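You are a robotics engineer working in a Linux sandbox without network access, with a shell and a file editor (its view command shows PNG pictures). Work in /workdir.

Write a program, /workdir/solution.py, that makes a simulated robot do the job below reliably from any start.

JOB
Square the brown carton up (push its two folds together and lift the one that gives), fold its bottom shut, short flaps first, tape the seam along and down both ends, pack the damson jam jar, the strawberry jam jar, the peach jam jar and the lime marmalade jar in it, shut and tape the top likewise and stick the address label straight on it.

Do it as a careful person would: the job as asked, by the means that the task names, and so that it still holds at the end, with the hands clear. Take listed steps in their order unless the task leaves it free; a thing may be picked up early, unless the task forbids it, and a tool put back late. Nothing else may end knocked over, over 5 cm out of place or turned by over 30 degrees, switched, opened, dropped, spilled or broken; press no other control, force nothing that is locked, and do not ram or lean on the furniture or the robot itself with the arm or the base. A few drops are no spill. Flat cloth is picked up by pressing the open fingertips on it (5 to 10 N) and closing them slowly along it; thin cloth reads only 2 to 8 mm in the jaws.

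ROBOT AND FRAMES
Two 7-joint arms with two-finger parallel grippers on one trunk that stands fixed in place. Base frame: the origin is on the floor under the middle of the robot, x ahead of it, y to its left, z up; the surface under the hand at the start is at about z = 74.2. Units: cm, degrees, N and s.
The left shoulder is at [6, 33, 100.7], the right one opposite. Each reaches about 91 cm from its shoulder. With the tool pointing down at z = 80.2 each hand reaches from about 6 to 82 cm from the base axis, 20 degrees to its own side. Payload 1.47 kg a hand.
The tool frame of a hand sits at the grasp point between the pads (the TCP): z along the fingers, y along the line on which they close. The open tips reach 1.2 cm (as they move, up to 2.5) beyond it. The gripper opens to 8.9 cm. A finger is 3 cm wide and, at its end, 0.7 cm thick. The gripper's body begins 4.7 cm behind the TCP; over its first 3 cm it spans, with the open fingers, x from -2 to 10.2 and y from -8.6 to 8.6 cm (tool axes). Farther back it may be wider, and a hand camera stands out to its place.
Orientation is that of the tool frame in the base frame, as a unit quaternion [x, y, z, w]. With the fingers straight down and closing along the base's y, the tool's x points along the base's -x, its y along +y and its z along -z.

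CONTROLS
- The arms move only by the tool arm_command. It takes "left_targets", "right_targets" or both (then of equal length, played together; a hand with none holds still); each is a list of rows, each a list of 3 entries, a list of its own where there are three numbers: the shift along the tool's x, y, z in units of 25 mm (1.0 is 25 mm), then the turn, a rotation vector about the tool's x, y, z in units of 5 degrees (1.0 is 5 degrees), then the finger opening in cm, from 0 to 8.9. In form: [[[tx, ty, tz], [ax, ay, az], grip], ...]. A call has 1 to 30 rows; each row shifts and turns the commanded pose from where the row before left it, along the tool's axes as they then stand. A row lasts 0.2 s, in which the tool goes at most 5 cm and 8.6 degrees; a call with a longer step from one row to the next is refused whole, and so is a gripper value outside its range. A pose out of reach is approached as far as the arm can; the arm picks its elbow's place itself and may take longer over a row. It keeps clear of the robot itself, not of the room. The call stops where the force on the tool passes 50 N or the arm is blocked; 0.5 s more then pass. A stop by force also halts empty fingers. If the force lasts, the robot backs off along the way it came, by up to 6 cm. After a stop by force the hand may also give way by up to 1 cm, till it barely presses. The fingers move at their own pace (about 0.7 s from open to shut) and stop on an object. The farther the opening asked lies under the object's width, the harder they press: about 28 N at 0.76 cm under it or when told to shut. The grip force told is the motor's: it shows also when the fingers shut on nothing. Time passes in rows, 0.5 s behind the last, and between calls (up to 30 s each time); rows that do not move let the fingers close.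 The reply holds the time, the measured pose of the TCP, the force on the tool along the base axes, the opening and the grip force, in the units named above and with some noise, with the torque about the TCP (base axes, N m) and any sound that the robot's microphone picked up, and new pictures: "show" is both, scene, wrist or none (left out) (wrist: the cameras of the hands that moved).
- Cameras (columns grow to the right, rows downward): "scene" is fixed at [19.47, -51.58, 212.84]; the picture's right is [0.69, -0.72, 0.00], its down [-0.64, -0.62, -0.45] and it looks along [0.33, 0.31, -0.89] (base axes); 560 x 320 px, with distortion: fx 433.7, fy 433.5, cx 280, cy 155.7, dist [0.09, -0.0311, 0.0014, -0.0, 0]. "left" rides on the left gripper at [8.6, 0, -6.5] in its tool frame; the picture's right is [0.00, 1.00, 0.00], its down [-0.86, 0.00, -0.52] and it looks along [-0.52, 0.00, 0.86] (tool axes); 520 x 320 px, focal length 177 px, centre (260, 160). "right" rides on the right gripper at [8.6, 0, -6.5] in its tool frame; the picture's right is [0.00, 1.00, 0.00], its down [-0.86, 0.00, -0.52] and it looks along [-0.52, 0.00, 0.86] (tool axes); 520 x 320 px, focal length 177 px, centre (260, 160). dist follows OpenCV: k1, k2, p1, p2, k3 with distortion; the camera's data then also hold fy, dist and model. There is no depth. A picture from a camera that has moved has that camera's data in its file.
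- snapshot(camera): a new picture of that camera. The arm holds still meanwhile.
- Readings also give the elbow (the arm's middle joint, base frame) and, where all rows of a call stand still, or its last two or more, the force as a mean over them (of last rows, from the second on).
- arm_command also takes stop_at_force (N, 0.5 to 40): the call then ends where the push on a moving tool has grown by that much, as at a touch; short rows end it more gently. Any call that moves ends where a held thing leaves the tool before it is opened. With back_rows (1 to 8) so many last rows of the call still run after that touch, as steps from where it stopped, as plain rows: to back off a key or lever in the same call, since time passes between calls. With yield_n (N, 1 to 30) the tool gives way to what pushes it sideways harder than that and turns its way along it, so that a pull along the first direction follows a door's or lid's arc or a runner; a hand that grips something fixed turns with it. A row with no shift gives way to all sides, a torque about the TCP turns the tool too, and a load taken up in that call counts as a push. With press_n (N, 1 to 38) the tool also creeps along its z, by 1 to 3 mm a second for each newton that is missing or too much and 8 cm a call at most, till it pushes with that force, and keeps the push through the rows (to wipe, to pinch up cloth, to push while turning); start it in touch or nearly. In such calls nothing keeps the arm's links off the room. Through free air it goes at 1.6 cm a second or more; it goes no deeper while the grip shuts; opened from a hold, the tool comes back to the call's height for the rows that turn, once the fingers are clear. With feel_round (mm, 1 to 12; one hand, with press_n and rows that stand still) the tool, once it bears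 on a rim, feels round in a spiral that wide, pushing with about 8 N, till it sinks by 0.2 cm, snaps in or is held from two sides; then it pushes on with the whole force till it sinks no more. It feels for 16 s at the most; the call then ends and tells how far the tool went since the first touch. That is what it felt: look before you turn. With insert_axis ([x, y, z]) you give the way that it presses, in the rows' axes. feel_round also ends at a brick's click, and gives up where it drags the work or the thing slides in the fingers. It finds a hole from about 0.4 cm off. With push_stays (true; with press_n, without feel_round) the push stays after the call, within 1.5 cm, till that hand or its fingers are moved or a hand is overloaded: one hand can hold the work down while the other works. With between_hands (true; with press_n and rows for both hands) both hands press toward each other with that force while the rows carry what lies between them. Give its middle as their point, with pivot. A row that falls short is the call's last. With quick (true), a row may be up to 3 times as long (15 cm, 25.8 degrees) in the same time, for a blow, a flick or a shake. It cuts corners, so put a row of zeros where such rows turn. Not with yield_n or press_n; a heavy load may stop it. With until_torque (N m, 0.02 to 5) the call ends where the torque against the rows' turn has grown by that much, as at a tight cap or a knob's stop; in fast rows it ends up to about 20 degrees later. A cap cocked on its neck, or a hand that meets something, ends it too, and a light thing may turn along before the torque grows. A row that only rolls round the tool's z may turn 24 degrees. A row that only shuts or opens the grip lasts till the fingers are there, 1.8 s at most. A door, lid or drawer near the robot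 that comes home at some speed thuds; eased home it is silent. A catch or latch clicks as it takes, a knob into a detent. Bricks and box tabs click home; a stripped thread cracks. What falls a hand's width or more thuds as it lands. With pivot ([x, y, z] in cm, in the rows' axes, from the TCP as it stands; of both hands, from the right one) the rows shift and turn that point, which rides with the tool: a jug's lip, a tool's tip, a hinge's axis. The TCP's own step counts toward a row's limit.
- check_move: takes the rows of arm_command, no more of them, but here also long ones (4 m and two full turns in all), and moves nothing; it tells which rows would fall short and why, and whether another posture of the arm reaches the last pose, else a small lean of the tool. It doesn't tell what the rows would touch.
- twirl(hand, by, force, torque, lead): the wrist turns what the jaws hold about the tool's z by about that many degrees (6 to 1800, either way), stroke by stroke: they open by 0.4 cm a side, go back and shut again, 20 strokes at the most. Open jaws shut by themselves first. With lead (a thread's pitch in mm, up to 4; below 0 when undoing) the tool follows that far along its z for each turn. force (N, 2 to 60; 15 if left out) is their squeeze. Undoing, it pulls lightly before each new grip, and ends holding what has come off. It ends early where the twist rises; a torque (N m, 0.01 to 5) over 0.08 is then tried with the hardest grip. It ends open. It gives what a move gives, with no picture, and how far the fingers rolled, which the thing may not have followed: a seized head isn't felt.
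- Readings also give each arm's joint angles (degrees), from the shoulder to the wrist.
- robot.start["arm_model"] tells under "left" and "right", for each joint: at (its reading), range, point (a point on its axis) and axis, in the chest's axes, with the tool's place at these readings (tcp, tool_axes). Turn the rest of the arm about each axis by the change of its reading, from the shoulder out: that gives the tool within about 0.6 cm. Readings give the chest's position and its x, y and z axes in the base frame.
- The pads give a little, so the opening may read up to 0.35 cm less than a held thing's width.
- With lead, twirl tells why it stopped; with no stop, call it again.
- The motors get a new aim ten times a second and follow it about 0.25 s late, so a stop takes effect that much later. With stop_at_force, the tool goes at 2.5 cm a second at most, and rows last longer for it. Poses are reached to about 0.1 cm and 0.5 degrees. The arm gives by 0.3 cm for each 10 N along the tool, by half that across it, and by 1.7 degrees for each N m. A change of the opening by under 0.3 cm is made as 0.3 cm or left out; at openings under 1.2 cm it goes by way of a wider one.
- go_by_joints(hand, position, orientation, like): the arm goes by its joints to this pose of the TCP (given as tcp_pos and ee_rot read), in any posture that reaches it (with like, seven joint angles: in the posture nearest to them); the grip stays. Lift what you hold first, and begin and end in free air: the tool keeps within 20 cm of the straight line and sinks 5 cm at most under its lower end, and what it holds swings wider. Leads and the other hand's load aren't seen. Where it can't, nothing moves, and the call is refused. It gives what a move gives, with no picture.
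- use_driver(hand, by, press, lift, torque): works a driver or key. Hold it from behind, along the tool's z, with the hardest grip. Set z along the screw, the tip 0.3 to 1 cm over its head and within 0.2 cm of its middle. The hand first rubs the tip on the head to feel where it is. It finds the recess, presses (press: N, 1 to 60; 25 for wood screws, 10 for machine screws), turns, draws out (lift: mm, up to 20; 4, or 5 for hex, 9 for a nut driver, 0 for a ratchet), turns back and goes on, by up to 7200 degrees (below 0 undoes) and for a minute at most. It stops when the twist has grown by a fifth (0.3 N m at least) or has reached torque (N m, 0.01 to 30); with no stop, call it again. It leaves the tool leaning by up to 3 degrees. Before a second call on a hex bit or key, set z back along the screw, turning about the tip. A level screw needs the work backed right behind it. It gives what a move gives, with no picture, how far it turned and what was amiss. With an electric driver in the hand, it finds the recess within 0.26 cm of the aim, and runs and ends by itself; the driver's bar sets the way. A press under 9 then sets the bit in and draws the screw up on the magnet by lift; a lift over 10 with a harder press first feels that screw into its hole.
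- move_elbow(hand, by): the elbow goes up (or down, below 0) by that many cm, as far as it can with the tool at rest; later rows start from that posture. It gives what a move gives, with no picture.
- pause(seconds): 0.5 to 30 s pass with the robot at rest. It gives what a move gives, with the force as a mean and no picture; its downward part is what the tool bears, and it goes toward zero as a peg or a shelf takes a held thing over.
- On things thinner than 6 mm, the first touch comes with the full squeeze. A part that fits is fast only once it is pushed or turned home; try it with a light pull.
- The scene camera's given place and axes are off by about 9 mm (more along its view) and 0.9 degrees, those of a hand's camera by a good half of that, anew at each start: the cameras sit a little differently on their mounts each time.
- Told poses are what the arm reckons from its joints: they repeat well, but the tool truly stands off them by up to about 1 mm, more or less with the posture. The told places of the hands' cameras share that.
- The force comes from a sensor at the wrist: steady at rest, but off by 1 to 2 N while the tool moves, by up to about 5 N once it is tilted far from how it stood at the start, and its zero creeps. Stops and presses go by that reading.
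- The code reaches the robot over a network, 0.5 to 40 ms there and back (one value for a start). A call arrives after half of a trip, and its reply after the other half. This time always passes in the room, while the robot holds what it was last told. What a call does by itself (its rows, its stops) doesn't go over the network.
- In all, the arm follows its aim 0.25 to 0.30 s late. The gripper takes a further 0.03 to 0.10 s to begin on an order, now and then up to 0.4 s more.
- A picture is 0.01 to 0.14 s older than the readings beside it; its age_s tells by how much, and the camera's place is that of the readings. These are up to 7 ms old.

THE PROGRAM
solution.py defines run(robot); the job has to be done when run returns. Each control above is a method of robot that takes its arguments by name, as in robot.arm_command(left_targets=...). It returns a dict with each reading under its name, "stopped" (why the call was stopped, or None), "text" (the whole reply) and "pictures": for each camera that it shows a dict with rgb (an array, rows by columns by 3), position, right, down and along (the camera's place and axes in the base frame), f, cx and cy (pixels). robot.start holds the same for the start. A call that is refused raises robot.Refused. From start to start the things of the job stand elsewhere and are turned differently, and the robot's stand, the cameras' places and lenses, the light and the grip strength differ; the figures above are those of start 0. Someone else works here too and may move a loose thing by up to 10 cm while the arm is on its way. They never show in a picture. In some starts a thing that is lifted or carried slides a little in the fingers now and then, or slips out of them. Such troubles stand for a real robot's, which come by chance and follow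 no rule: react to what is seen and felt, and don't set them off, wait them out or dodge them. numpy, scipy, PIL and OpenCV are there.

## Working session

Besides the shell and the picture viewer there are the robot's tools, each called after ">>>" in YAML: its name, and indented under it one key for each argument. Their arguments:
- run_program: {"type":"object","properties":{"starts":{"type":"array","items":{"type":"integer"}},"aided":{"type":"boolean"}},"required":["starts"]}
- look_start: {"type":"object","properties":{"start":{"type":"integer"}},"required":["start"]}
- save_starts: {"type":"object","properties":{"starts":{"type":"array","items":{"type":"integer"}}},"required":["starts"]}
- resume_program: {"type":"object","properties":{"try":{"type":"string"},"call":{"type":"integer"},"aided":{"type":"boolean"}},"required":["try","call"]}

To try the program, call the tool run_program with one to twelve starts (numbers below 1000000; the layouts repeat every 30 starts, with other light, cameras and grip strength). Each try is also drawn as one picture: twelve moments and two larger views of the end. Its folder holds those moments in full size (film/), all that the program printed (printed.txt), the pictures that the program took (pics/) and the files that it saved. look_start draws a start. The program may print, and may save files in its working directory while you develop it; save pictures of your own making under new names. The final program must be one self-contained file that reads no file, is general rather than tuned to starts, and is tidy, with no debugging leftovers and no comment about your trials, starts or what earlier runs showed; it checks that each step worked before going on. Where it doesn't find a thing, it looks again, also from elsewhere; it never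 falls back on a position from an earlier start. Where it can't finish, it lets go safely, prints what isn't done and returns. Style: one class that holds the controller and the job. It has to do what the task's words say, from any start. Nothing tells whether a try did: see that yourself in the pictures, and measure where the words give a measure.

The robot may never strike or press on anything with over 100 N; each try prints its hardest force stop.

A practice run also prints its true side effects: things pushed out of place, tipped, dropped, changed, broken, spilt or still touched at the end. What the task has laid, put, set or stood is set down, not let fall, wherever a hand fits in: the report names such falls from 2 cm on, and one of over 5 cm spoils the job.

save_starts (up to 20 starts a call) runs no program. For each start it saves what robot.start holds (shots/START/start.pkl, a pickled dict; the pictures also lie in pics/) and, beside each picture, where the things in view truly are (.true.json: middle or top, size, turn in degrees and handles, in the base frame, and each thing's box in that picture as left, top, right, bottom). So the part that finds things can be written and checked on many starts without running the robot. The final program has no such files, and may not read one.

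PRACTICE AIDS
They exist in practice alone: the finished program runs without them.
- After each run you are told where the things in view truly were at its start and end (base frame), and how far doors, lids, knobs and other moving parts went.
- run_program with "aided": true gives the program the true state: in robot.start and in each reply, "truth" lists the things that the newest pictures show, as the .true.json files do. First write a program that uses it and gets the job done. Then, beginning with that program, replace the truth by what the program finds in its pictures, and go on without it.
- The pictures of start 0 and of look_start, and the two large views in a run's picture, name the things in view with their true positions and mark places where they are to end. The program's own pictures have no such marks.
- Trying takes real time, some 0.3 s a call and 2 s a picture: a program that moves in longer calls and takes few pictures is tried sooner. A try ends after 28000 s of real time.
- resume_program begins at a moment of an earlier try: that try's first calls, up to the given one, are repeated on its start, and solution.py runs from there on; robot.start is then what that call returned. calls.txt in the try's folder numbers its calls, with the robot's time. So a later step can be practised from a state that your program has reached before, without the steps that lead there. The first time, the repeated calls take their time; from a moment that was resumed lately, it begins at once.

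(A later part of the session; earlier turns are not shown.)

```bash
cd /workdir && cat dev/p1_motion.py dev/p2_vision.py
```

```text
class Trouble(Exception):
    """A step did not work."""


class Slipped(Trouble):
    """What a hand carried has left it."""


class CartonPacker:
    def __init__(self, robot):
        self.robot = robot
        self.reading = dict(robot.start)
        self.aim = {hand: (*self.pose(hand), 0.0 if self.reading[hand + '_finger_force'] > 10
                           else min(8.9, self.opening(hand))) for hand in HANDS}
        self.camera_error = {hand: np.zeros(6) for hand in HANDS}
        self.white = {hand: np.ones(3, np.float32) for hand in HANDS}
        self.held = self.mat = self.overview = self.gun_home = self.roller = self.gun_axes = None
        self.middle, self.u, self.v, self.stance, self.splay = np.zeros(3), -Y, X, 'flat', 0
        self.jars, self.packed = {}, []

    # ---------------------------------------------------------------- readings and motion

    def call(self, control, **arguments):
        reply = getattr(self.robot, control)(**arguments)
        self.reading.update(reply)
        return reply

    def pose(self, hand):
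        return (np.array(self.reading[hand + '_tcp_pos'], float),
                Rotation.from_quat(self.reading[hand + '_ee_rot']).as_matrix())

    def opening(self, hand):
        return self.reading[hand + '_gripper_width']

    def force(self, hand):
        return np.array(self.reading[hand + '_contact_force'], float)

    def tips(self, hand):
        position, axes = self.pose(hand)
        return position + finger_reach(min(8.9, self.opening(hand))) * axes[:, 2]

    def path(self, ways, step, turn, rows, on):
        """The poses, row by row, that take each hand through its waypoints."""
        paths = {hand: [self.aim[hand] if on else (*self.pose(hand), self.aim[hand][2])] for hand in ways}
        for index in range(max(map(len, ways.values()))):
            legs, count = {}, rows
            for hand, way in ways.items():
                start, given = paths[hand][-1], (*way[min(index, len(way) - 1)], None, None)
                end = [old if new is None else new for old, new in zip(start, given)]
                (swing0, twist0), (swing1, twist1) = (swing_and_twist(hand, pose[1]) for pose in (start, end))
                degrees = np.degrees(np.linalg.norm(swing1 - swing0)) + abs(twist1 - twist0)
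                if degrees < 40:
                    degrees = 1.05 * np.linalg.norm(turn_vector(start[1].T @ end[1]))
                count = max(count, int(np.ceil(max(np.linalg.norm(end[0] - start[0]) / step, degrees / turn))))
                legs[hand] = np.r_[start[0], swing0, twist0], np.r_[end[0], swing1, twist1], end[2]
            for hand, (first, last, opening) in legs.items():
                for row in np.linspace(first, last, count + 1)[1:]:
                    paths[hand].append((row[:3], cv2.Rodrigues(row[3:6])[0] @ DOWN @ turned(Z, row[6]), opening))
        return paths

    @staticmethod
    def rows_of(path):
        return [[(axes.T @ (end - start) / 2.5).tolist(), (turn_vector(axes.T @ end_axes) / 5).tolist(), float(opening)]
                for (start, axes, _), (end, end_axes, opening) in zip(path, path[1:])]

    def move(self, left=None, right=None, step=4.5, turn=8.4, rows=1, hold=0, on=False, **options):
        """Take the hands through poses; a part left out or None stays. Tells whether they got there untouched.

        The way starts from the measured pose, or with `on` from the last aim, which keeps a push as it is.
        """
        ways = {hand: way if isinstance(way, list) else [way]
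                for hand, way in zip(HANDS, (left, right)) if way is not None}
        paths = {hand: path + path[-1:] * hold for hand, path in self.path(ways, step, turn, rows, on).items()}
        while min(map(len, paths.values())) > 1:
            parts = {hand: path[:31] for hand, path in paths.items()}
            reply = self.call('arm_command', **{hand + '_targets': self.rows_of(part) for hand, part in parts.items()},
                              **options)
            stop, short = reply['stopped'] or '', 'out of reach' in reply['text']
            for hand, part in parts.items():
                self.aim[hand] = (*self.pose(hand), part[-1][2]) if stop or short or 'press_n' in options else part[-1]
            self.need(not short, 'a hand could not reach its place')
            if 'left the tool' in stop:
                if self.held:
                    raise Slipped(self.held)
                row = int(re.search(r'row (\d+)', stop).group(1))
                paths = self.path({hand: path[row:] for hand, path in paths.items()}, step, turn, 1, False)
            elif stop:
                self.need('stop_at_force' in options, 'a hand met something in its way')
                return False
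            else:
                paths = {hand: path[30:] for hand, path in paths.items()}
        return True

    def shift(self, hand, by, **options):
        start = self.aim[hand] if options.get('on') else self.pose(hand)
        return self.move(**{hand: (start[0] + by,)}, **options)

    def grip(self, hand, opening):
        self.move(**{hand: (None, None, opening)}, on=True)
        return self.opening(hand)

    def bear(self, hand, push, free, travel=2.0):
        """Feel ahead till the hand pushes with a force and nothing sideways, by the reading `free` of no touch."""
        start, size = self.aim[hand][0], np.linalg.norm(push)
        for _ in range(14):
            felt, fingers = free - self.force(hand), self.aim[hand][1][:, 2]
            missing = push - felt
            if np.linalg.norm(missing) < max(1.0, 0.15 * size):
                return True
            if np.linalg.norm(self.pose(hand)[0] - start) > travel:
                break
            step = 0.06 * missing - 0.035 * fingers * (fingers @ missing)
            if felt @ push < size:
                step = 0.4 * push / size
            self.shift(hand, step / max(1, np.linalg.norm(step) / 0.7), step=0.5, hold=1, on=True)
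        return felt @ push > 0.6 * size ** 2

    def go(self, hand, pose, like):
        """Take a hand through free air to a pose, in the arm's posture that is nearest to some joint angles."""
        self.call('go_by_joints', hand=hand, position=pose[0].tolist(), like=like,
                  orientation=Rotation.from_matrix(pose[1]).as_quat().tolist())
        self.aim[hand] = (*self.pose(hand), self.aim[hand][2])

    def rest(self, hand):
        self.go(hand, (REST[hand], DOWN), ELBOW_UP)

    def need(self, condition, trouble):
        if not condition:
            raise Trouble(trouble)

    def mark(self, tag, *values):
        pass


    # ---------------------------------------------------------------- seeing

    def view(self, hand, picture=None):
        """A hand camera's picture with its true place, and with the pixels that no hand or arm hides."""
        picture = picture or self.call('snapshot', camera=hand)['pictures'][hand]
        rgb = cv2.GaussianBlur(picture['rgb'].astype(np.float32) / 255, (0, 0), 0.7)
        view = corrected({'rgb': rgb, 'hsv': cv2.cvtColor(rgb * self.white[hand], cv2.COLOR_RGB2HSV), 'f': picture['f'],
                          'place': np.array(picture['position']), 'centre': np.array([picture['cx'], picture['cy']]),
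                          'axes': np.column_stack([picture[axis] for axis in ('right', 'down', 'along')])},
                         self.camera_error[hand])
        other = HANDS[hand == 'left']
        position, axes = self.pose(other)
        forearm = np.vstack([block(joint, 6) for joint in (position - WRIST_LENGTH * axes[:, 2],
                                                           np.array(self.reading[other + '_elbow']))])
        hidden = (placed(hand_shape(min(8.9, self.opening(hand)))[:4], *self.pose(hand))
                  + placed(hand_shape(min(8.9, self.opening(other))), position, axes) + [forearm])
        return {**view, 'clear': drawn(view, hidden) == 0}

    @staticmethod
    def camera_at(place, target, down=-X):
        """The pose of an open hand whose camera sees a target well clear of the fingers."""
        sight = tool_axes(target - place, down)
        axes = sight @ turned(Y, 15 + CAMERA_TILT) @ turned(Z, 180)
        return place - axes @ CAMERA_PLACE, axes, 8.9

    def look(self, hand, target, offset, down=-X):
        self.move(**{hand: self.camera_at(target + offset, target, down)})
        return self.view(hand)

    def survey(self):
        """Find the mat, and learn from its outline how the hands' cameras sit on their mounts and tint colours."""
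        views = [(hand, self.view(hand, self.robot.start['pictures'][hand])) for hand in HANDS]
        for hand in HANDS:
            self.rest(hand)
        for target in ([62, -22, MAT_TOP], [55, -40, MAT_TOP], [55, 0, MAT_TOP]):
            view = self.look('right', np.array(target), [-3, 0, 48])
            green = [on_level(view, patch, MAT_TOP) for patch in patches(coloured(view, 'mat'), 800)]
            if green:
                break
        self.need(green, 'the packing mat is not to be seen')
        points = np.vstack([part for part in green if np.linalg.norm(part.mean(0) - green[0].mean(0)) < 40])
        self.mat = np.percentile(points, [0.5, 99.5], axis=0).mean(0)
        views += [('right', view), ('right', self.look('right', self.mat, [-6, 0, 42], Y))]
        self.rest('right')
        views.append(('left', self.look('left', np.array([self.mat[0], self.mat[1] + 18, MAT_TOP]), [-12, 12, 42])))

        def outlines(values):
            mat = [block(np.r_[values[:2], MAT_TOP], MAT_HALF_SIZE, turned(Z, values[2]))]
            return [drawn(corrected(view, values[3:9] if hand == 'left' else values[9:]), mat) for hand, view in views]

        for hand, view in views[2:]:
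            table = view['clear'] & (drawn(view, [block(self.mat, [16, 45, 0])]) > 0) & coloured(view, 'grey')
            tint = np.median(view['rgb'][table & (view['hsv'][..., 2] < 0.95)], axis=0)
            self.white[hand] = tint.mean() / tint
        targets = []
        for hand, view in views:
            view['hsv'] = cv2.cvtColor(view['rgb'] * self.white[hand], cv2.COLOR_RGB2HSV)
            covered = grown(coloured(view, 'card') | coloured(view, 'red'), 2)
            targets.append((coloured(view, 'mat'), view['clear'] & ~covered))
        values, agreement = fit(targets, outlines, np.r_[self.mat[:2], np.zeros(13)], np.r_[3, 3, 3, [0.3] * 12], (5, 2))
        self.mark('calibrated', values, agreement)
        if agreement > 0.8:
            self.mat, self.camera_error = np.r_[values[:2], MAT_TOP], {'left': values[3:9], 'right': values[9:]}
        self.overview = corrected(views[2][1], self.camera_error['right'])
        self.note_jars(corrected(views[-1][1], self.camera_error['left']))
        self.rest('left')

    def on_table(self, point):
        return abs(point[0] - self.mat[0]) < 19 and -45 < point[1] - self.mat[1] < 56

    def fit_carton(self, view, shut=False):
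        """The carton's middle, direction and skew in a picture, starting from where it should be; or None."""
        def outline(values):
            shape = carton_shape(self.stance, values[3], self.splay + values[4], shut)
            return [drawn(view, placed(shape, np.r_[values[:2], self.middle[2]], turned(Z, values[2])))]

        card = grown(~grown(~coloured(view, 'card'), 2), 2)
        guesses = [np.r_[self.middle[:2], bearing(self.u), 0, 0]]
        for patch in patches(card & view['clear'], 1500)[:3]:
            points = on_level(view, patch, self.middle[2] + (0 if self.stance == 'flat' else LID))
            place, size, angle = cv2.minAreaRect(points[:, :2].astype(np.float32))
            if self.on_table(place):
                guesses.append(np.r_[place, (angle + 90 * (size[1] > size[0]) - guesses[0][2] + 90) % 180 - 90
                                     + guesses[0][2], 0, 0])
        for guess in guesses:
            values, agreement = fit([(card, view['clear'])], outline, guess, [9, 9, 30, 10, 0.1 + self.splay / 3])
            self.mark('carton fit', values, agreement)
            if agreement > 0.9:
                return values
        return None

    def find_carton(self, shut=False):
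        """Look where the carton stands. Gives how far its walls are out of square."""
        offset = {'flat': -2 * X + 32 * Z, 'lying': -17 * X + 27 * Z, 'on flaps': -3 * X + 33 * Z,
                  'upright': -3 * X + 35 * Z}[self.stance]
        if shut:
            offset = 8 * self.u - 4 * self.v + 28 * Z
        for aside in (0, 0, 8 * Z - 6 * X, 8 * Z - 10 * Y):
            before, values = self.middle, self.fit_carton(self.look('right', self.middle, offset + aside), shut)
            if values is not None:
                self.set_carton(values, heading(values[2]), self.stance)
                if np.linalg.norm(self.middle - before) < 6:
                    return values[3]
        self.need(False, 'the carton is not to be seen as it should stand')

    def fit_gun(self, view):
        """The middle and the direction of the tape gun where it lies; or None."""
        def outline(values):
            return [drawn(view, placed(gun_shape(), np.r_[values[:2], GUN_HEIGHT], turned(Z, values[2])))]

        red = coloured(view, 'red')
        parts = [on_level(view, patch, GUN_HEIGHT + 2).mean(0) for patch in patches(red, 150)[:5]]
        found = []
        for core, handle in itertools.permutations(parts, 2):
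            if 10 < np.linalg.norm(core - handle) < 16 and self.on_table(core):
                yaw = bearing(core - handle) - 11
                guess = np.r_[(core - turned(Z, yaw) @ GUN_ROLL)[:2], yaw]
                found.append(fit([(red, view['clear'])], outline, guess, [3, 3, 20], (5, 2)))
        values, agreement = max(found, key=lambda one: one[1], default=(None, 0))
        self.mark('gun fit', values, agreement)
        return (np.r_[values[:2], GUN_HEIGHT], values[2]) if agreement > 0.7 else None

    def find_gun(self):
        place = (self.gun_home or self.fit_gun(self.overview) or [self.mat - 30 * Y])[0]
        for offset in ([-6, 0, 32], [-6, 0, 32], [-10, 0, 45], [-10, 15, 45], [-10, -15, 45]):
            found = self.fit_gun(self.look('right', place, offset))
            if found and np.linalg.norm(found[0] - place) < 6:
                self.gun_home = found
                return
            place = found[0] if found else place
        self.need(False, 'the tape gun is not to be seen')

    def find_gun_in_hand(self):
        """Look how the gun hangs between the fingers, and so where its roller is."""
        view, (position, axes) = self.view('right'), self.pose('right')

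        def in_hand(sag, along, deeper):
            turn = turned(Y, -sag) @ DOWN
            return turn @ ([along, 0, deeper] - GUN_GRIP), turn

        def outline(values):
            return [drawn(view, placed(placed(gun_shape()[:1], *in_hand(*values)), position, axes))]

        counts = view['clear'] & ~grown(drawn(view, placed(placed(gun_shape()[1:], *in_hand(GUN_SAG, 0, 0)), position, axes)) > 0, 8)
        values, agreement = fit([(coloured(view, 'red'), counts)], outline, [GUN_SAG, 0, 0], [10, 2, 0.15])
        self.mark('gun in hand', values, agreement)
        if agreement < 0.8 or abs(values[0] - GUN_SAG) > 10 or abs(values[1]) > 2.5:
            return False
        place, turn = in_hand(*values)
        self.gun_axes, self.roller = turn @ DOWN, place + turn @ GUN_ROLLER
        return True

    def fit_jar(self, view, name, foot=TABLE_TOP):
        """The middle of a jar that stands upright; or None."""
        def outline(values):
            return [drawn(view, [drum(np.r_[values, foot + JAR_HEIGHT / 2], JAR_RADIUS - 0.1, JAR_HEIGHT / 2)])]

        seen, found = coloured(view, name), []
        for patch in patches(seen & view['clear'], 60)[:6]:
            guess = on_level(view, patch, foot + 0.7 * JAR_HEIGHT).mean(0)
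            if not self.on_table(guess) or (foot == TABLE_TOP and guess[1] < self.mat[1] + 8):
                continue
            lid = drawn(view, [drum(np.r_[guess[:2], foot + JAR_HEIGHT], JAR_RADIUS + 0.6, 0)]) > 0
            paper = (outline(guess[:2])[0] > 0) & ~lid & ~seen
            found.append(fit([(seen, view['clear'] & ~paper)], outline, guess[:2], [2, 2], (5, 2)))
        values, agreement = max(found, key=lambda one: one[1], default=(None, 0))
        self.mark('fit ' + name, values, agreement)
        return np.r_[values, foot + JAR_HEIGHT / 2] if agreement > 0.6 else None

    def note_jars(self, view):
        for name in JARS:
            place = None if name in self.packed else self.fit_jar(view, name)
            if place is not None:
                self.jars[name] = place

    def fit_label(self, view, height):
        """The middle and the direction of the label, found by its red stripe; or None."""
        def outline(values):
            return [drawn(view, [block(np.r_[values[:2], height], LABEL_HALF_SIZE, turned(Z, values[2]))])]

        red, found = coloured(view, 'red'), []
        for patch in patches(grown(red, 2), 80)[:8]:
            place, size, angle = cv2.minAreaRect(on_level(view, patch, height)[:, :2].astype(np.float32))
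            if self.on_table(place) and 5 < max(size) < 10 and min(size) < 3.2:
                guess = np.r_[place, (angle + 90 * (size[0] > size[1]) + 90) % 180 - 90]
                value = view['hsv'][..., 2]
                paper = coloured(view, 'grey') & (value > 0.62 * np.percentile(value[outline(guess)[0] > 0], 80))
                printed = drawn(view, [block(np.r_[place, height], LABEL_HALF_SIZE - [1.2, 0.8, 0], turned(Z, guess[2]))])
                found.append(fit([(paper | (printed > 0), view['clear'])], outline, guess, [1.5, 1.5, 6], (3, 1.5)))
        values, agreement = max(found, key=lambda one: one[1], default=(None, 0))
        self.mark('label fit', values, agreement)
        return (np.r_[values[:2], height], values[2]) if agreement > 0.7 else None
```

```bash
cd /workdir && cat dev/p3_box.py
```

```text
    # ---------------------------------------------------------------- places

    def at(self, s, t, h):
        return self.middle + s * self.u + t * self.v + h * Z

    def set_carton(self, place, u, state):
        self.middle = np.array([place[0], place[1], MAT_TOP + MIDDLE_HEIGHT[state]])
        self.u, self.v, self.stance = u, np.cross(Z, u), state

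    def turning_place(self):
        """Where both hands reach the carton's ends all through a turn."""
        return np.array([np.clip(57, self.mat[0] - 7, self.mat[0] + 1), min(self.mat[1] + 7, -13), 0])

    def working_place(self):
        """Place and direction of the carton that suit the left hand's hold and the right hand's pass with the gun."""
        x = np.clip(60, self.mat[0] - 6.5, self.mat[0] + 4)
        place = np.array([x, np.clip(-21, self.mat[1] - 4, self.mat[1] + 7), 0])
        return place, heading(bearing(place - SHOULDER['right']) - 53)

    # ---------------------------------------------------------------- squaring up and turning

    def lay_out(self):
        """Slide the flat carton, under two fingertips, to where both hands can get at its folds."""
        goal = np.array([np.clip(57, self.mat[0] - 7, self.mat[0] - 1), self.mat[1] - 3.7, self.middle[2]])
        for _ in range(4):
            if np.linalg.norm(self.middle - goal) < 1.3 and abs(bearing(self.v)) < 3:
                return
            touch = by_tips(self.at(0, 0, 0), leaning(X, 0, self.v), 7)
            self.move(right=[moved(touch, 12 * Z), moved(touch, 2 * Z)])
            self.move(right=moved(touch, -Z), stop_at_force=4)
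            self.move(right=(np.r_[goal[:2], self.pose('right')[0][2]], DOWN), step=1, turn=3, press_n=6)
            self.shift('right', 6 * Z)
            self.mark('dragged')
            self.set_carton(goal, -Y, 'flat')
            self.find_carton()
        self.need(np.linalg.norm(self.middle - goal) < 3, 'the flat carton would not slide into place')

    def square_up(self):
        """Push the folds together, lift the right one, and fold the walls over till they stay square."""
        u, v = self.u, self.v

        back = np.interp(np.linalg.norm((self.middle - SHOULDER['left'])[:2]), [76, 90], [0, 25])

        def left_axes(tilt):
            return turned(u, back * np.interp(tilt, [8, 40], [1, 0.6])) @ leaning(-u, tilt, v)

        def squeeze(force, rows, lift=0.0):
            self.move(left=(None,), right=(self.pose('right')[0] + lift * Z,), rows=rows, press_n=force,
                      between_hands=True)
            return np.linalg.norm(self.tips('left') - self.tips('right'))

        start = {hand: by_tips(self.at(-SIDE[hand] * (FLAT_HALF_LENGTH + 1.7), 0, 0.9), axes)
                 for hand, axes in (('left', left_axes(8)), ('right', leaning(-u, 3, v)))}
        self.move(**{hand: [moved(pose, 14 * Z), pose] for hand, pose in start.items()})
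        for hand in HANDS:
            self.shift(hand, -3 * Z, stop_at_force=3)
            self.shift(hand, 0.1 * Z)
        self.mark('floor')
        squeeze(12, 8)
        flat = squeeze(12, 4, lift=1)
        self.mark('flat')
        squeeze(22, 5)
        for force, lift in ((22, 3), (28, 0), (33, 0), (38, 0), (38, 1)):
            gave = squeeze(force, 8, lift) < flat - 0.3
            self.mark('lifted')
            if gave:
                break
        self.need(gave, 'no fold of the carton gave')
        squeeze(7, 8)
        self.mark('eased')
        stop = self.tips('left')
        hinge = stop + (2 * HALF_LENGTH + 0.9) * u
        hinge[2] = MAT_TOP + CARD
        first = np.degrees(np.arcsin((self.tips('right')[2] + 0.75 - hinge[2]) / (2 * HALF_WIDTH)))

        def slide(angle):
            return u * np.interp(angle, [25, 70], [0, 7])

        def on_fold(angle, off=0.0):
            axes = leaning(u, np.interp(angle, [20, 60, 85, 135], [-3, 10, 5, -30]), v)
            fold = hinge + slide(angle) + (2 * HALF_WIDTH + off) * (cos(angle) * u + sin(angle) * Z)
            return by_tips(fold + 0.95 * axes[:, 1] + np.interp(angle, [20, 50], [0.75, 1.4]) * axes[:, 2], axes)

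        angles = np.linspace(first, 86, 13)[1:]
        self.move(left=[by_tips(stop + slide(a), left_axes(np.interp(a, [35, 85], [8, 40]))) for a in angles],
                  right=[on_fold(a) for a in angles])
        self.mark('arc')
        self.move(left=[(self.pose('left')[0] - 3 * u + 14 * Z,), (self.pose('left')[0] - 14 * u + 24 * Z,)])
        self.move(right=[on_fold(a) for a in np.linspace(90, 131, 11)], on=True)
        self.mark('over')
        self.call('pause', seconds=8)
        way = [on_fold(*step) for step in ((126, 0.6), (122, 1), (118, 1.4), (114, 1.8), (110, 2.4), (106, 3.2))]
        self.move(right=way + [moved(way[-1], 3 * u + 10 * Z)], on=True)
        self.mark('released')
        self.set_carton(hinge + slide(90) - (HALF_LENGTH + 1.5) * u, u, 'lying')
        self.find_carton()

    def turn_carton(self, hold, state, carry):
        """Take the carton between the hands and turn it a quarter, its near side going up.

        `hold` is the (t, h) of the points on its ends, and `carry` how high they are carried.
        """
        def clamp(point, u, roll, gap):
            v = np.cross(Z, u)
            out, poses = cos(roll) * Z + sin(roll) * v, {}
            for hand in HANDS:
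                axes = tool_axes(SIDE[hand] * cos(40) * u - sin(40) * out, cos(roll) * v - sin(roll) * Z)
                pad = 0.7 * axes[:, 1] * np.sign(axes[:, 1] @ out)
                poses[hand] = by_tips(point - SIDE[hand] * gap * u - pad, axes)
            return poses

        def both(poses, **options):
            return self.move(**{hand: [pose[hand] for pose in poses] for hand in HANDS}, **options)

        point, u, half = self.at(0, *hold), self.u, HALF_LENGTH + CARD
        both([clamp(point + 14 * Z, u, -70, half + 4), clamp(point, u, -70, half + 2.5)])
        both([clamp(point, u, -70, half + 0.3)], step=0.6)
        self.move(left=(None,), right=(None,), rows=8, press_n=10, between_hands=True)
        self.mark('clamped')
        slack = [self.pose(hand)[0] - pose[0] for hand, pose in clamp(point, u, -70, half).items()]
        point, half = point + (slack[0] + slack[1]) / 2, half + (slack[1] - slack[0]) @ u / 2
        self.set_carton(self.turning_place(), -Y, state)
        end = self.at(0, hold[1], -hold[0])
        way = [clamp(np.r_[(point + (end - point) * f)[:2], MAT_TOP + carry], unit(u + (self.u - u) * f), 90 * f - 70, half)
               for f in np.linspace(0, 1, 13)]
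        both(way, step=2, press_n=10, between_hands=True)
        self.mark('turned')
        both([clamp(end + 0.3 * Z, self.u, 20, half)], step=2, press_n=10, between_hands=True)
        both([clamp(end - 0.4 * Z, self.u, 20, half)], step=0.3)
        self.mark('down')
        both([clamp(end, self.u, 20, half + 3)], step=0.8)
        both([clamp(end + 16 * Z - 5 * X, self.u, 0, half + 4)])
        for hand in HANDS:
            self.rest(hand)

    def swivel(self, state):
        """Drag the open carton by its near long flap to the working place."""
        place, u = self.working_place()
        start, first = self.middle, self.u

        def on_flap(f, lift, opening):
            along = unit(first + (u - first) * f)
            middle = np.r_[(start + (place - start) * f)[:2], start[2]]
            tips = middle - (HALF_WIDTH + CARD / 2) * np.cross(Z, along) + (7.6 + lift) * Z
            return by_tips(tips, leaning(X, 0, along))[:2] + (opening,)

        self.move(right=[on_flap(0, 9, 4), on_flap(0, 0, 4)])
        self.grip('right', 0)
        self.mark('pinched')
        self.move(right=[on_flap(f, 0, 0) for f in np.linspace(0, 1, 9)], step=1.5, turn=5)
        self.grip('right', 4)
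        self.shift('right', 9 * Z)
        self.set_carton(place, u, state)
        self.find_carton()

    # ---------------------------------------------------------------- flaps

    @staticmethod
    def against_flap(hinge, out, axes, angle, radius):
        """Shut fingers on a flap that stands `angle` from upright, to fold it away from the side `out`."""
        along, face = cos(angle) * Z - sin(angle) * out, cos(angle) * out + sin(angle) * Z
        flat = np.degrees(np.arctan2(-axes[2, 2], -axes[:, 2] @ out))
        radius = min(5.6, radius + 1.5 * (1 - cos(angle - flat)) * np.sign(flat - angle))
        return by_tips(hinge + radius * along + face * (CARD + 1.5 * abs(face @ axes[:, 0]) + 0.7 * abs(face @ axes[:, 1])),
                       axes)

    def pinching_flap(self, side, angle, opening, back=0.0):
        """The left hand on the left end of the far (1) or near (-1) long flap."""
        out = side * self.v
        along, face = cos(angle) * Z - sin(angle) * out, cos(angle) * out + sin(angle) * Z
        axes = tool_axes(sin(60) * self.u - cos(60) * along, along)
        tips = self.at(-7, side * HALF_WIDTH, LONG_HINGE) + CARD / 2 * face + 4.9 * along
        return by_tips(tips - back * axes[:, 2], axes)[:2] + (opening,)

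    def fold_short_flaps(self, over):
        """Fold both short flaps in at once, and so far that they stay low when let go."""
        u = self.u
        back = np.interp(np.linalg.norm((self.middle - SHOULDER['right'])[:2]), [55, 61, 66], [5, 16, 24])
        axes = {'left': leaning(-u, 40, u), 'right': leaning(-self.v, back, u)}

        def way(hand, angles):
            hinge = self.at(-SIDE[hand] * HALF_LENGTH, 5 * sin(back) * (hand == 'right'), SHORT_HINGE)
            return [self.against_flap(hinge, -SIDE[hand] * u, axes[hand], angle, 4.6) for angle in angles]

        self.move(**{hand: [moved(way(hand, [-18])[0], 5.5 * Z)] + way(hand, [-18]) for hand in HANDS})
        self.mark('short ready')
        self.move(**{hand: way(hand, np.linspace(0, over, 9)) for hand in HANDS}, step=1.2)
        self.mark('short over')
        self.call('pause', seconds=20)
        self.move(**{hand: way(hand, over - np.arange(15, 61, 15)) for hand in HANDS}, step=1.5, on=True)
        self.move(left=(self.pose('left')[0] + 10 * Z - 8 * u + 6 * self.v,), right=(self.pose('right')[0] + 6 * Z,))
        self.mark('short released')

    def fold_long_flaps(self, splay):
        """Fold the long flaps over the short ones; the left hand ends holding all four down."""
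        u, v = self.u, self.v

        def on_short_flaps(height, opening):
            return by_tips(self.at(0, -2.4, LONG_HINGE + height), leaning(u, 0, -v), opening)

        def on_near_flap(s, angle):
            return self.against_flap(self.at(s, -HALF_WIDTH, LONG_HINGE), -v, leaning(-v, 25, -v), angle, 4.9)

        def on_long_flaps(angle):
            axes = leaning(-u, 50, Z)
            t, h = HALF_WIDTH - 5.2 * sin(angle) + CARD * cos(angle), LONG_HINGE + 5.2 * cos(angle) + CARD * sin(angle)
            return by_tips(self.at(-6, 0, h) + 1.5 * axes[:, 0], axes, min(8.9, 2 * t))

        ready = self.pinching_flap(1, -splay, 4, back=7)
        self.move(left=[moved(ready, 5 * Z), ready], right=[on_short_flaps(10, 8.9), on_short_flaps(4.5, 8.9)])
        self.move(right=[on_short_flaps(3, 8.9), on_short_flaps(1.5, 8.2), on_short_flaps(-0.4, 7.6)], step=1)
        self.mark('shorts held')
        self.move(left=self.pinching_flap(1, -splay, 4), step=2)
        self.grip('left', 0)
        self.mark('pinched')
        self.move(left=[self.pinching_flap(1, angle, 0) for angle in np.linspace(-splay, 56, 9)[1:]], turn=5)
        self.mark('far flap')
        self.move(right=on_short_flaps(2, 7.6), step=1)
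        ready = on_near_flap(-2, -20 - splay)
        self.move(right=[on_short_flaps(10, 7.6), moved(ready, 8 * Z), ready])
        self.mark('near ready')
        self.move(right=[on_near_flap(-2, angle) for angle in np.arange(75, -splay - 1, -15)[::-1]], step=1.2)
        self.mark('near flap')
        self.move(right=[on_near_flap(-2, angle) for angle in (60, 45, 25)]
                  + [on_near_flap(4.5, angle) for angle in (25, 45, 60, 75, 90, 96)], step=1.5, on=True)
        self.mark('near held')
        self.move(left=[self.pinching_flap(1, angle, 0) for angle in (48, 40, 30)], turn=5, on=True)
        self.grip('left', 2.5)
        self.move(left=self.pinching_flap(1, 30, 2.5, back=6), step=2)
        self.move(left=[moved(on_long_flaps(20), 4 * Z), on_long_flaps(20)])
        free = self.force('left')
        self.mark('over')
        self.move(left=[on_long_flaps(angle) for angle in (30, 45, 60, 75, 90, 93)], step=0.6, hold=2)
        self.mark('hold')
        self.shift('right', 12 * Z - 10 * v)
        self.bear('left', -18 * Z, free)
        self.mark('shut')

    def splay_long_flaps(self):
        """Bend the long flaps outward to make room for the gripper."""
        def on_far_flap(angle):
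            hinge = self.at(1, HALF_WIDTH + CARD, LONG_HINGE)
            return self.against_flap(hinge, -self.v, leaning(-self.v, 25, self.v), angle, 4.9)

        ready = self.pinching_flap(-1, 0, 4, back=7)
        self.move(left=[moved(ready, 5 * Z), ready], right=[moved(on_far_flap(-18), 9 * Z), on_far_flap(-18)])
        self.move(left=self.pinching_flap(-1, 0, 4), step=2)
        self.grip('left', 0)
        self.mark('splay pinched')
        angles = np.linspace(0, 75, 7)
        self.move(left=[self.pinching_flap(-1, -a, 0) for a in angles], right=[on_far_flap(a) for a in angles],
                  step=1.2, turn=5)
        self.mark('splayed')
        self.call('pause', seconds=3)
        angles = (60, 45, 30)
        self.move(left=[self.pinching_flap(-1, -a, 0) for a in angles], right=[on_far_flap(a - 5) for a in angles],
                  step=1.5, turn=5, on=True)
        self.grip('left', 3)
        self.move(left=[self.pinching_flap(-1, -30, 3, back=7), moved(self.pinching_flap(-1, -30, 3, back=7), 12 * Z)],
                  right=(self.pose('right')[0] + 10 * Z - 2 * self.v,))
        self.rest('left')
        self.splay = 30
        self.find_carton()
```

```bash
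cd /workdir && cat dev/p4_tape.py dev/p6_run.py dev/truth.py dev/x1.py dev/x2.py dev/x3.py
```

```text
    # ---------------------------------------------------------------- taping

    def holding_gun(self, s, h, tilt):
        """The right hand's pose with the roller at s along the seam, h above the lid, and the handle tilted ahead."""
        axes = tool_axes(self.v, sin(tilt) * self.u - cos(tilt) * Z) @ self.gun_axes.T
        return self.at(s, 0, LID + h) - axes @ self.roller, axes, 0.0

    def on_gun(self, lift, opening):
        middle, yaw = self.gun_home
        return middle + turned(Z, yaw) @ GUN_GRIP + lift * Z, turned(Z, yaw) @ DOWN @ turned(Y, GUN_LEAN), opening

    def over_gun(self):
        """The gun hanging nose down above its place."""
        return self.on_gun(22, 0)[0] - 4 * X, leaning(-X, 10, X), 0.0

    def take_gun(self):
        self.rest('right')
        self.find_gun()
        self.go('right', self.over_gun(), ELBOW_OUT['right'])
        self.move(right=self.on_gun(5, 6.5))
        self.move(right=self.on_gun(0, 6.5), step=1.5)
        self.mark('at gun')
        self.grip('right', 0)
        self.mark('gun gripped')
        self.held = 'tape gun'
        self.move(right=[self.on_gun(5, 0), self.over_gun()])
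        self.find_gun_in_hand()
        self.mark('gun level')

    def put_gun_back(self):
        self.go('right', self.over_gun(), ELBOW_OUT['right'])
        self.move(right=[self.on_gun(7, 0), self.on_gun(2.5, 0)])
        self.held = None
        self.move(right=self.on_gun(0, 0), step=0.7, hold=2)
        self.mark('gun down')
        self.grip('right', 6.5)
        self.move(right=[self.on_gun(7, 6.5), self.over_gun()[:2]])

    def roller_place(self):
        position, axes = self.pose('right')
        place = position + axes @ self.roller - self.at(0, 0, LID)
        return np.array([place @ self.u, place[2]])

    def roll_to(self, place, tilt, side, force, free):
        """Roll the gun to a place (s, h), pressed on card that faces at the angle `side` from u.

        Gives the card's push on the roller, along u and upward.
        """
        face = cos(side) * self.u + sin(side) * Z
        pose = self.holding_gun(*place, tilt)
        across = np.cross(self.v, pose[1] @ self.roller)
        give = ARM_GIVE * face + WRIST_GIVE * across * (across @ face)
        self.move(right=moved(pose, -force * give), step=0.5, turn=3, hold=1, on=True)
        push = self.force('right') - free
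        self.mark('roll %.1f %.1f %d %d' % (*place, tilt, side) + ' f=%.1f,%.1f' % (push @ self.u, push[2]))
        return np.array([push @ self.u, push[2]])

    def roll_along(self, side, stations, force, free):
        """Roll over a flat face of the carton through stations (s or h, tilt)."""
        face = np.array([cos(side), sin(side)])
        for station, tilt in stations:
            for _ in range(5):
                place = np.where(abs(face) > 0.5, self.roller_place(), station)
                bears = self.roll_to(place, tilt, side, force, free) @ face > 0.45 * force
                if bears:
                    break
            self.need(bears, 'the roller does not bear on the carton')

    def roll_round(self, first, tilts, force, free):
        """Feel round an edge, from the face at the angle `first` to the next one."""
        side, step = first, 0.4
        for _ in range(25):
            place = self.roller_place() + step * np.array([-sin(side), cos(side)])
            push = self.roll_to(place, np.interp(side - first, [0, 90], tilts), side, force, free)
            if np.linalg.norm(push) < 0.3 * force:
                side, step = min(side + 20, first + 90), 0
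                continue
            side, step = np.clip((bearing(push) + 95) % 360 - 90, first, first + 90), 0.4
            if side > first + 80:
                return
        self.need(False, 'the roller did not find the edge of the carton')

    def raise_elbow(self):
        if self.reading['right_elbow'][2] < 126:
            self.call('move_elbow', hand='right', by=20)

    def tape_seam(self):
        """Roll the tape up the right end, along the seam and down the left end, and cut it there."""
        u, v, gun = self.u, self.v, self.holding_gun
        wall = HALF_LENGTH + CARD + ROLLER_RADIUS
        aside = gun(wall + 8, 12, 35), ELBOW_UP[:6] + [100]
        self.go('right', *aside)
        self.move(right=gun(wall + 3, 4, 3), turn=6)
        self.move(right=[gun(wall + 2, -5.5, 3), gun(wall + 1.3, -5.5, 3)], step=2, hold=2)
        free = self.force('right')
        self.roll_along(0, [(h, 3) for h in (-5.5, -5.5, -4, -2.5, -1)], 5, free)
        middle = self.roller_place()[0] - wall
        self.roll_round(0, (3, 18), 6, free)
        self.roll_along(90, [(s, 18) for s in (8.5, 6.5, 4.5, 2.5)], 9, free)
        self.mark('half way')
        axes = tool_axes(0.76 * u - 0.38 * v - 0.53 * Z, v)
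        anchor = by_tips(self.at(-6, 6.1, LID + 0.9), axes)
        self.move(left=[(self.pose('left')[0] + 2.5 * Z - 1.5 * u,), moved(anchor, 3 * Z), moved(anchor, 1.2 * Z)], step=3, hold=2)
        self.bear('left', -18 * Z, self.force('left'))
        self.mark('anchored')
        self.roll_along(90, [(middle + s, 24 - 2.8 * s) for s in (0, -2, -4, -6, -7.5, -8.7)], 8, free)
        self.raise_elbow()
        self.roll_round(90, (48, 54), 6, free)
        self.raise_elbow()
        self.roll_along(180, [(h, 54) for h in (-2, -3.5, -5, -6.5)], 5, free)
        self.mark('down near wall')
        self.raise_elbow()
        self.roll_along(180, [(-6.5, tilt) for tilt in (48, 43, 40, 37)], 5, free)
        self.move(right=[gun(middle - wall - 3, -6.5, 42)], step=1, hold=2, on=True)
        self.mark('cut')
        self.move(left=[moved(anchor, 4 * Z), moved(anchor, 10 * Z - 9 * u + 8 * v)])
        self.move(right=[gun(-wall - 3, 4, 42), gun(-wall, 12, 42)])
        self.go('right', *aside)
        self.rest('left')

    # ---------------------------------------------------------------- the job

    def shut_and_tape(self, over, splay):
        self.fold_short_flaps(over)
        self.fold_long_flaps(splay)
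        self.find_carton(shut=True)
        self.take_gun()
        self.tape_seam()
        self.put_gun_back()

import builtins, pickle
np.set_printoptions(precision=2,suppress=True,linewidth=200)
def log(*a):
    with open('log.txt','a') as f: builtins.print(*a,file=f)
def r1(v): return '['+','.join('%.1f'%x for x in v)+']'
class Dev(CartonPacker):
    ncall=0; verbose=True; shots=0
    def call(s,name,**kw):
        s.ncall+=1; before={h:(s.reading[h+'_joint angles'],s.aim[h]) for h in HANDS}; r=super().call(name,**kw)
        with open('calls.pkl','ab') as f: pickle.dump(dict(n=s.ncall,name=name,kw=kw,before=before,after={k:v for k,v in r.items() if k not in('pictures','truth')}),f)
        if (r['stopped'] and 'as was asked' not in r['stopped']) or 'out of reach' in r['text']:
            log('  !!',s.ncall,(r['stopped'] or '')[:110],[l[:210] for l in r['text'].split('\n') if 'out of reach' in l],[[int(x) for x in s.reading[h+'_joint angles']] for h in HANDS])
            if s.strict and ('passed its limit' in (r['stopped'] or '') or 'blocked' in (r['stopped'] or '')): s.need(False,'hard stop')
        snd=[l for l in r['text'].split('\n') if 'ound' in l or 'heard' in l or 'microphone' in l]
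        s.heard=s.heard+[l.replace('heard: ','') for l in snd]
        return r
    def T(s):
        T=s.reading.get('truth',[]); T=T['things'] if isinstance(T,dict) else T
        return {t['name'].replace('brown carton ',''):t for t in T}
    def mark(s,tag,*values):
        if values: return log(s.ncall,tag,*[np.round(v,2) if v is not None else v for v in values])
        B=np.array([s.u,s.v,Z]); out=[s.ncall,tag]
        if tag.startswith('roll'):
            p,R=s.pose('right'); a,A,_=s.aim['right']; o=s.at(0,0,LID)
            return log(*out,'at',r1((B@(p+R@s.roller-o))[::2]),'aim',r1((B@(a+A@s.roller-o))[::2]),'F'+r1(B@s.force('right')),'LF'+r1(B@s.force('left')),*s.sounds())
        for h in HANDS:
            out+=[h[0].upper()+r1(B@(s.tips(h)-s.middle)),'F'+r1(B@s.force(h)),'w%.1f'%s.opening(h),str([int(x) for x in s.reading[h+'_joint angles']]).replace(' ','')]
        if s.roller is not None and s.opening('right')>1.5 and s.aim['right'][2]==0:
            p,R=s.pose('right'); out+=['roller'+r1(B@(p+R@s.roller-s.at(0,0,LID)))]
        if tag in('flat','lifted'): out+=['span %.2f'%np.linalg.norm(s.tips('left')-s.tips('right'))]
        log(*out,*s.sounds())
        if s.verbose and tag in s.peek: s.state()
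    heard=[]
    def sounds(s): h,s.heard=s.heard,[]; return h
    peek=(); strict=True
    def state(s,cam='scene'):
        s.call('snapshot',camera=cam); T=s.T(); B=np.array([s.u,s.v,Z])
        nm=lambda n:''.join(w[:2] if w in('back','bottom') else w[0] for w in n.split() if w!='flap')
        log('     ',' '.join(f"{nm(n)}={t['now']}" for n,t in T.items() if 'now' in t),'|',*[nm(n)+r1(B@(np.array(t['centre'])-s.middle)) for n,t in T.items() if n.endswith(('wall','carton')) or ' jar' in n and np.linalg.norm(np.array(t['centre'])-s.middle)<12],T.get('inside',{}).get('yaw'))
    def view(s,hand,picture=None):
        v=super().view(hand,picture)
        pickle.dump(dict(view={**v,'rgb':(v['rgb']*255).astype(np.uint8),'hsv':None},white=s.white[hand],truth=s.T(),hand=hand,pose=s.pose(hand),box=(s.middle,s.u,s.stance,s.splay),mat=s.mat),open('k%03d_%s.pkl'%(s.ncall,hand),'wb')); return v
    def fit_carton(s,view,shut=False):
        r=super().fit_carton(view,shut); T=s.T()
        if r is not None and 'left wall' in T and 'right wall' in T and s.stance!='flat':
            l,q=np.array(T['left wall']['centre']),np.array(T['right wall']['centre']); log('      true',r1((l+q)/2),'%.1f'%((bearing(q-l)+180)%180-180),'wall',T['left wall'].get('now'))
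        return r

def guarded(b,job):
    try: job()
    except Trouble as e: log('GAVE UP',e); print('GAVE UP',e)
def run(robot):
    b=Dev(robot); b.peek=('lifted','arc','released','down','short released','far flap','shut','cut')
    def job():
        b.survey(); b.lay_out(); b.square_up(); b.turn_carton((0,1.4),'on flaps',15.8); b.find_carton('on flaps'); b.swivel('on flaps')
        b.shut_and_tape(118,0); b.rest('left'); b.find_carton('on flaps')
    guarded(b,job)
def run(robot):
    b=Dev(robot); b.mat=np.array([60.8,-17.7,74.2]); b.set_carton([59.9,-20.7],heading(-38.2),'on flaps'); u,v=b.u,b.v; b.peek=('cut',)
    b.aim['left']=(b.aim['left'][0]-0.7*Z,b.aim['left'][1],3.6)
    def job():
        b.take_gun(); b.tape_seam(); b.put_gun_back(); b.rest('right')
        b.eye('left',b.at(-24,0,14),down=-u,ahead=-50); b.keep('left','c'); b.rest('left')
        b.eye('right',b.at(0,0,24),down=-v); b.keep('right','d'); b.state()
    guarded(b,job)
def run(robot):
    import time; b=Dev(robot)
    def job():
        t=time.process_time(); b.survey(); log('cpu',time.process_time()-t,b.white); b.set_carton(b.mat,-Y,'flat'); b.fit_carton(b.overview); b.find_carton(); b.find_gun(); b.rest('right')
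        l=b.look('left',b.mat+[10,31,7],[-17,3,26]); b.fit_label(l,LABEL_HEIGHT); b.note_jars(l)
        for n in JARS[:2]:
            b.move(left=(b.jars[n]+13*Z,leaning(-X,15,X),8.9)); b.fit_jar(b.view('left'),n)
        log('cpu',time.process_time()-t)
    guarded(b,job)
```

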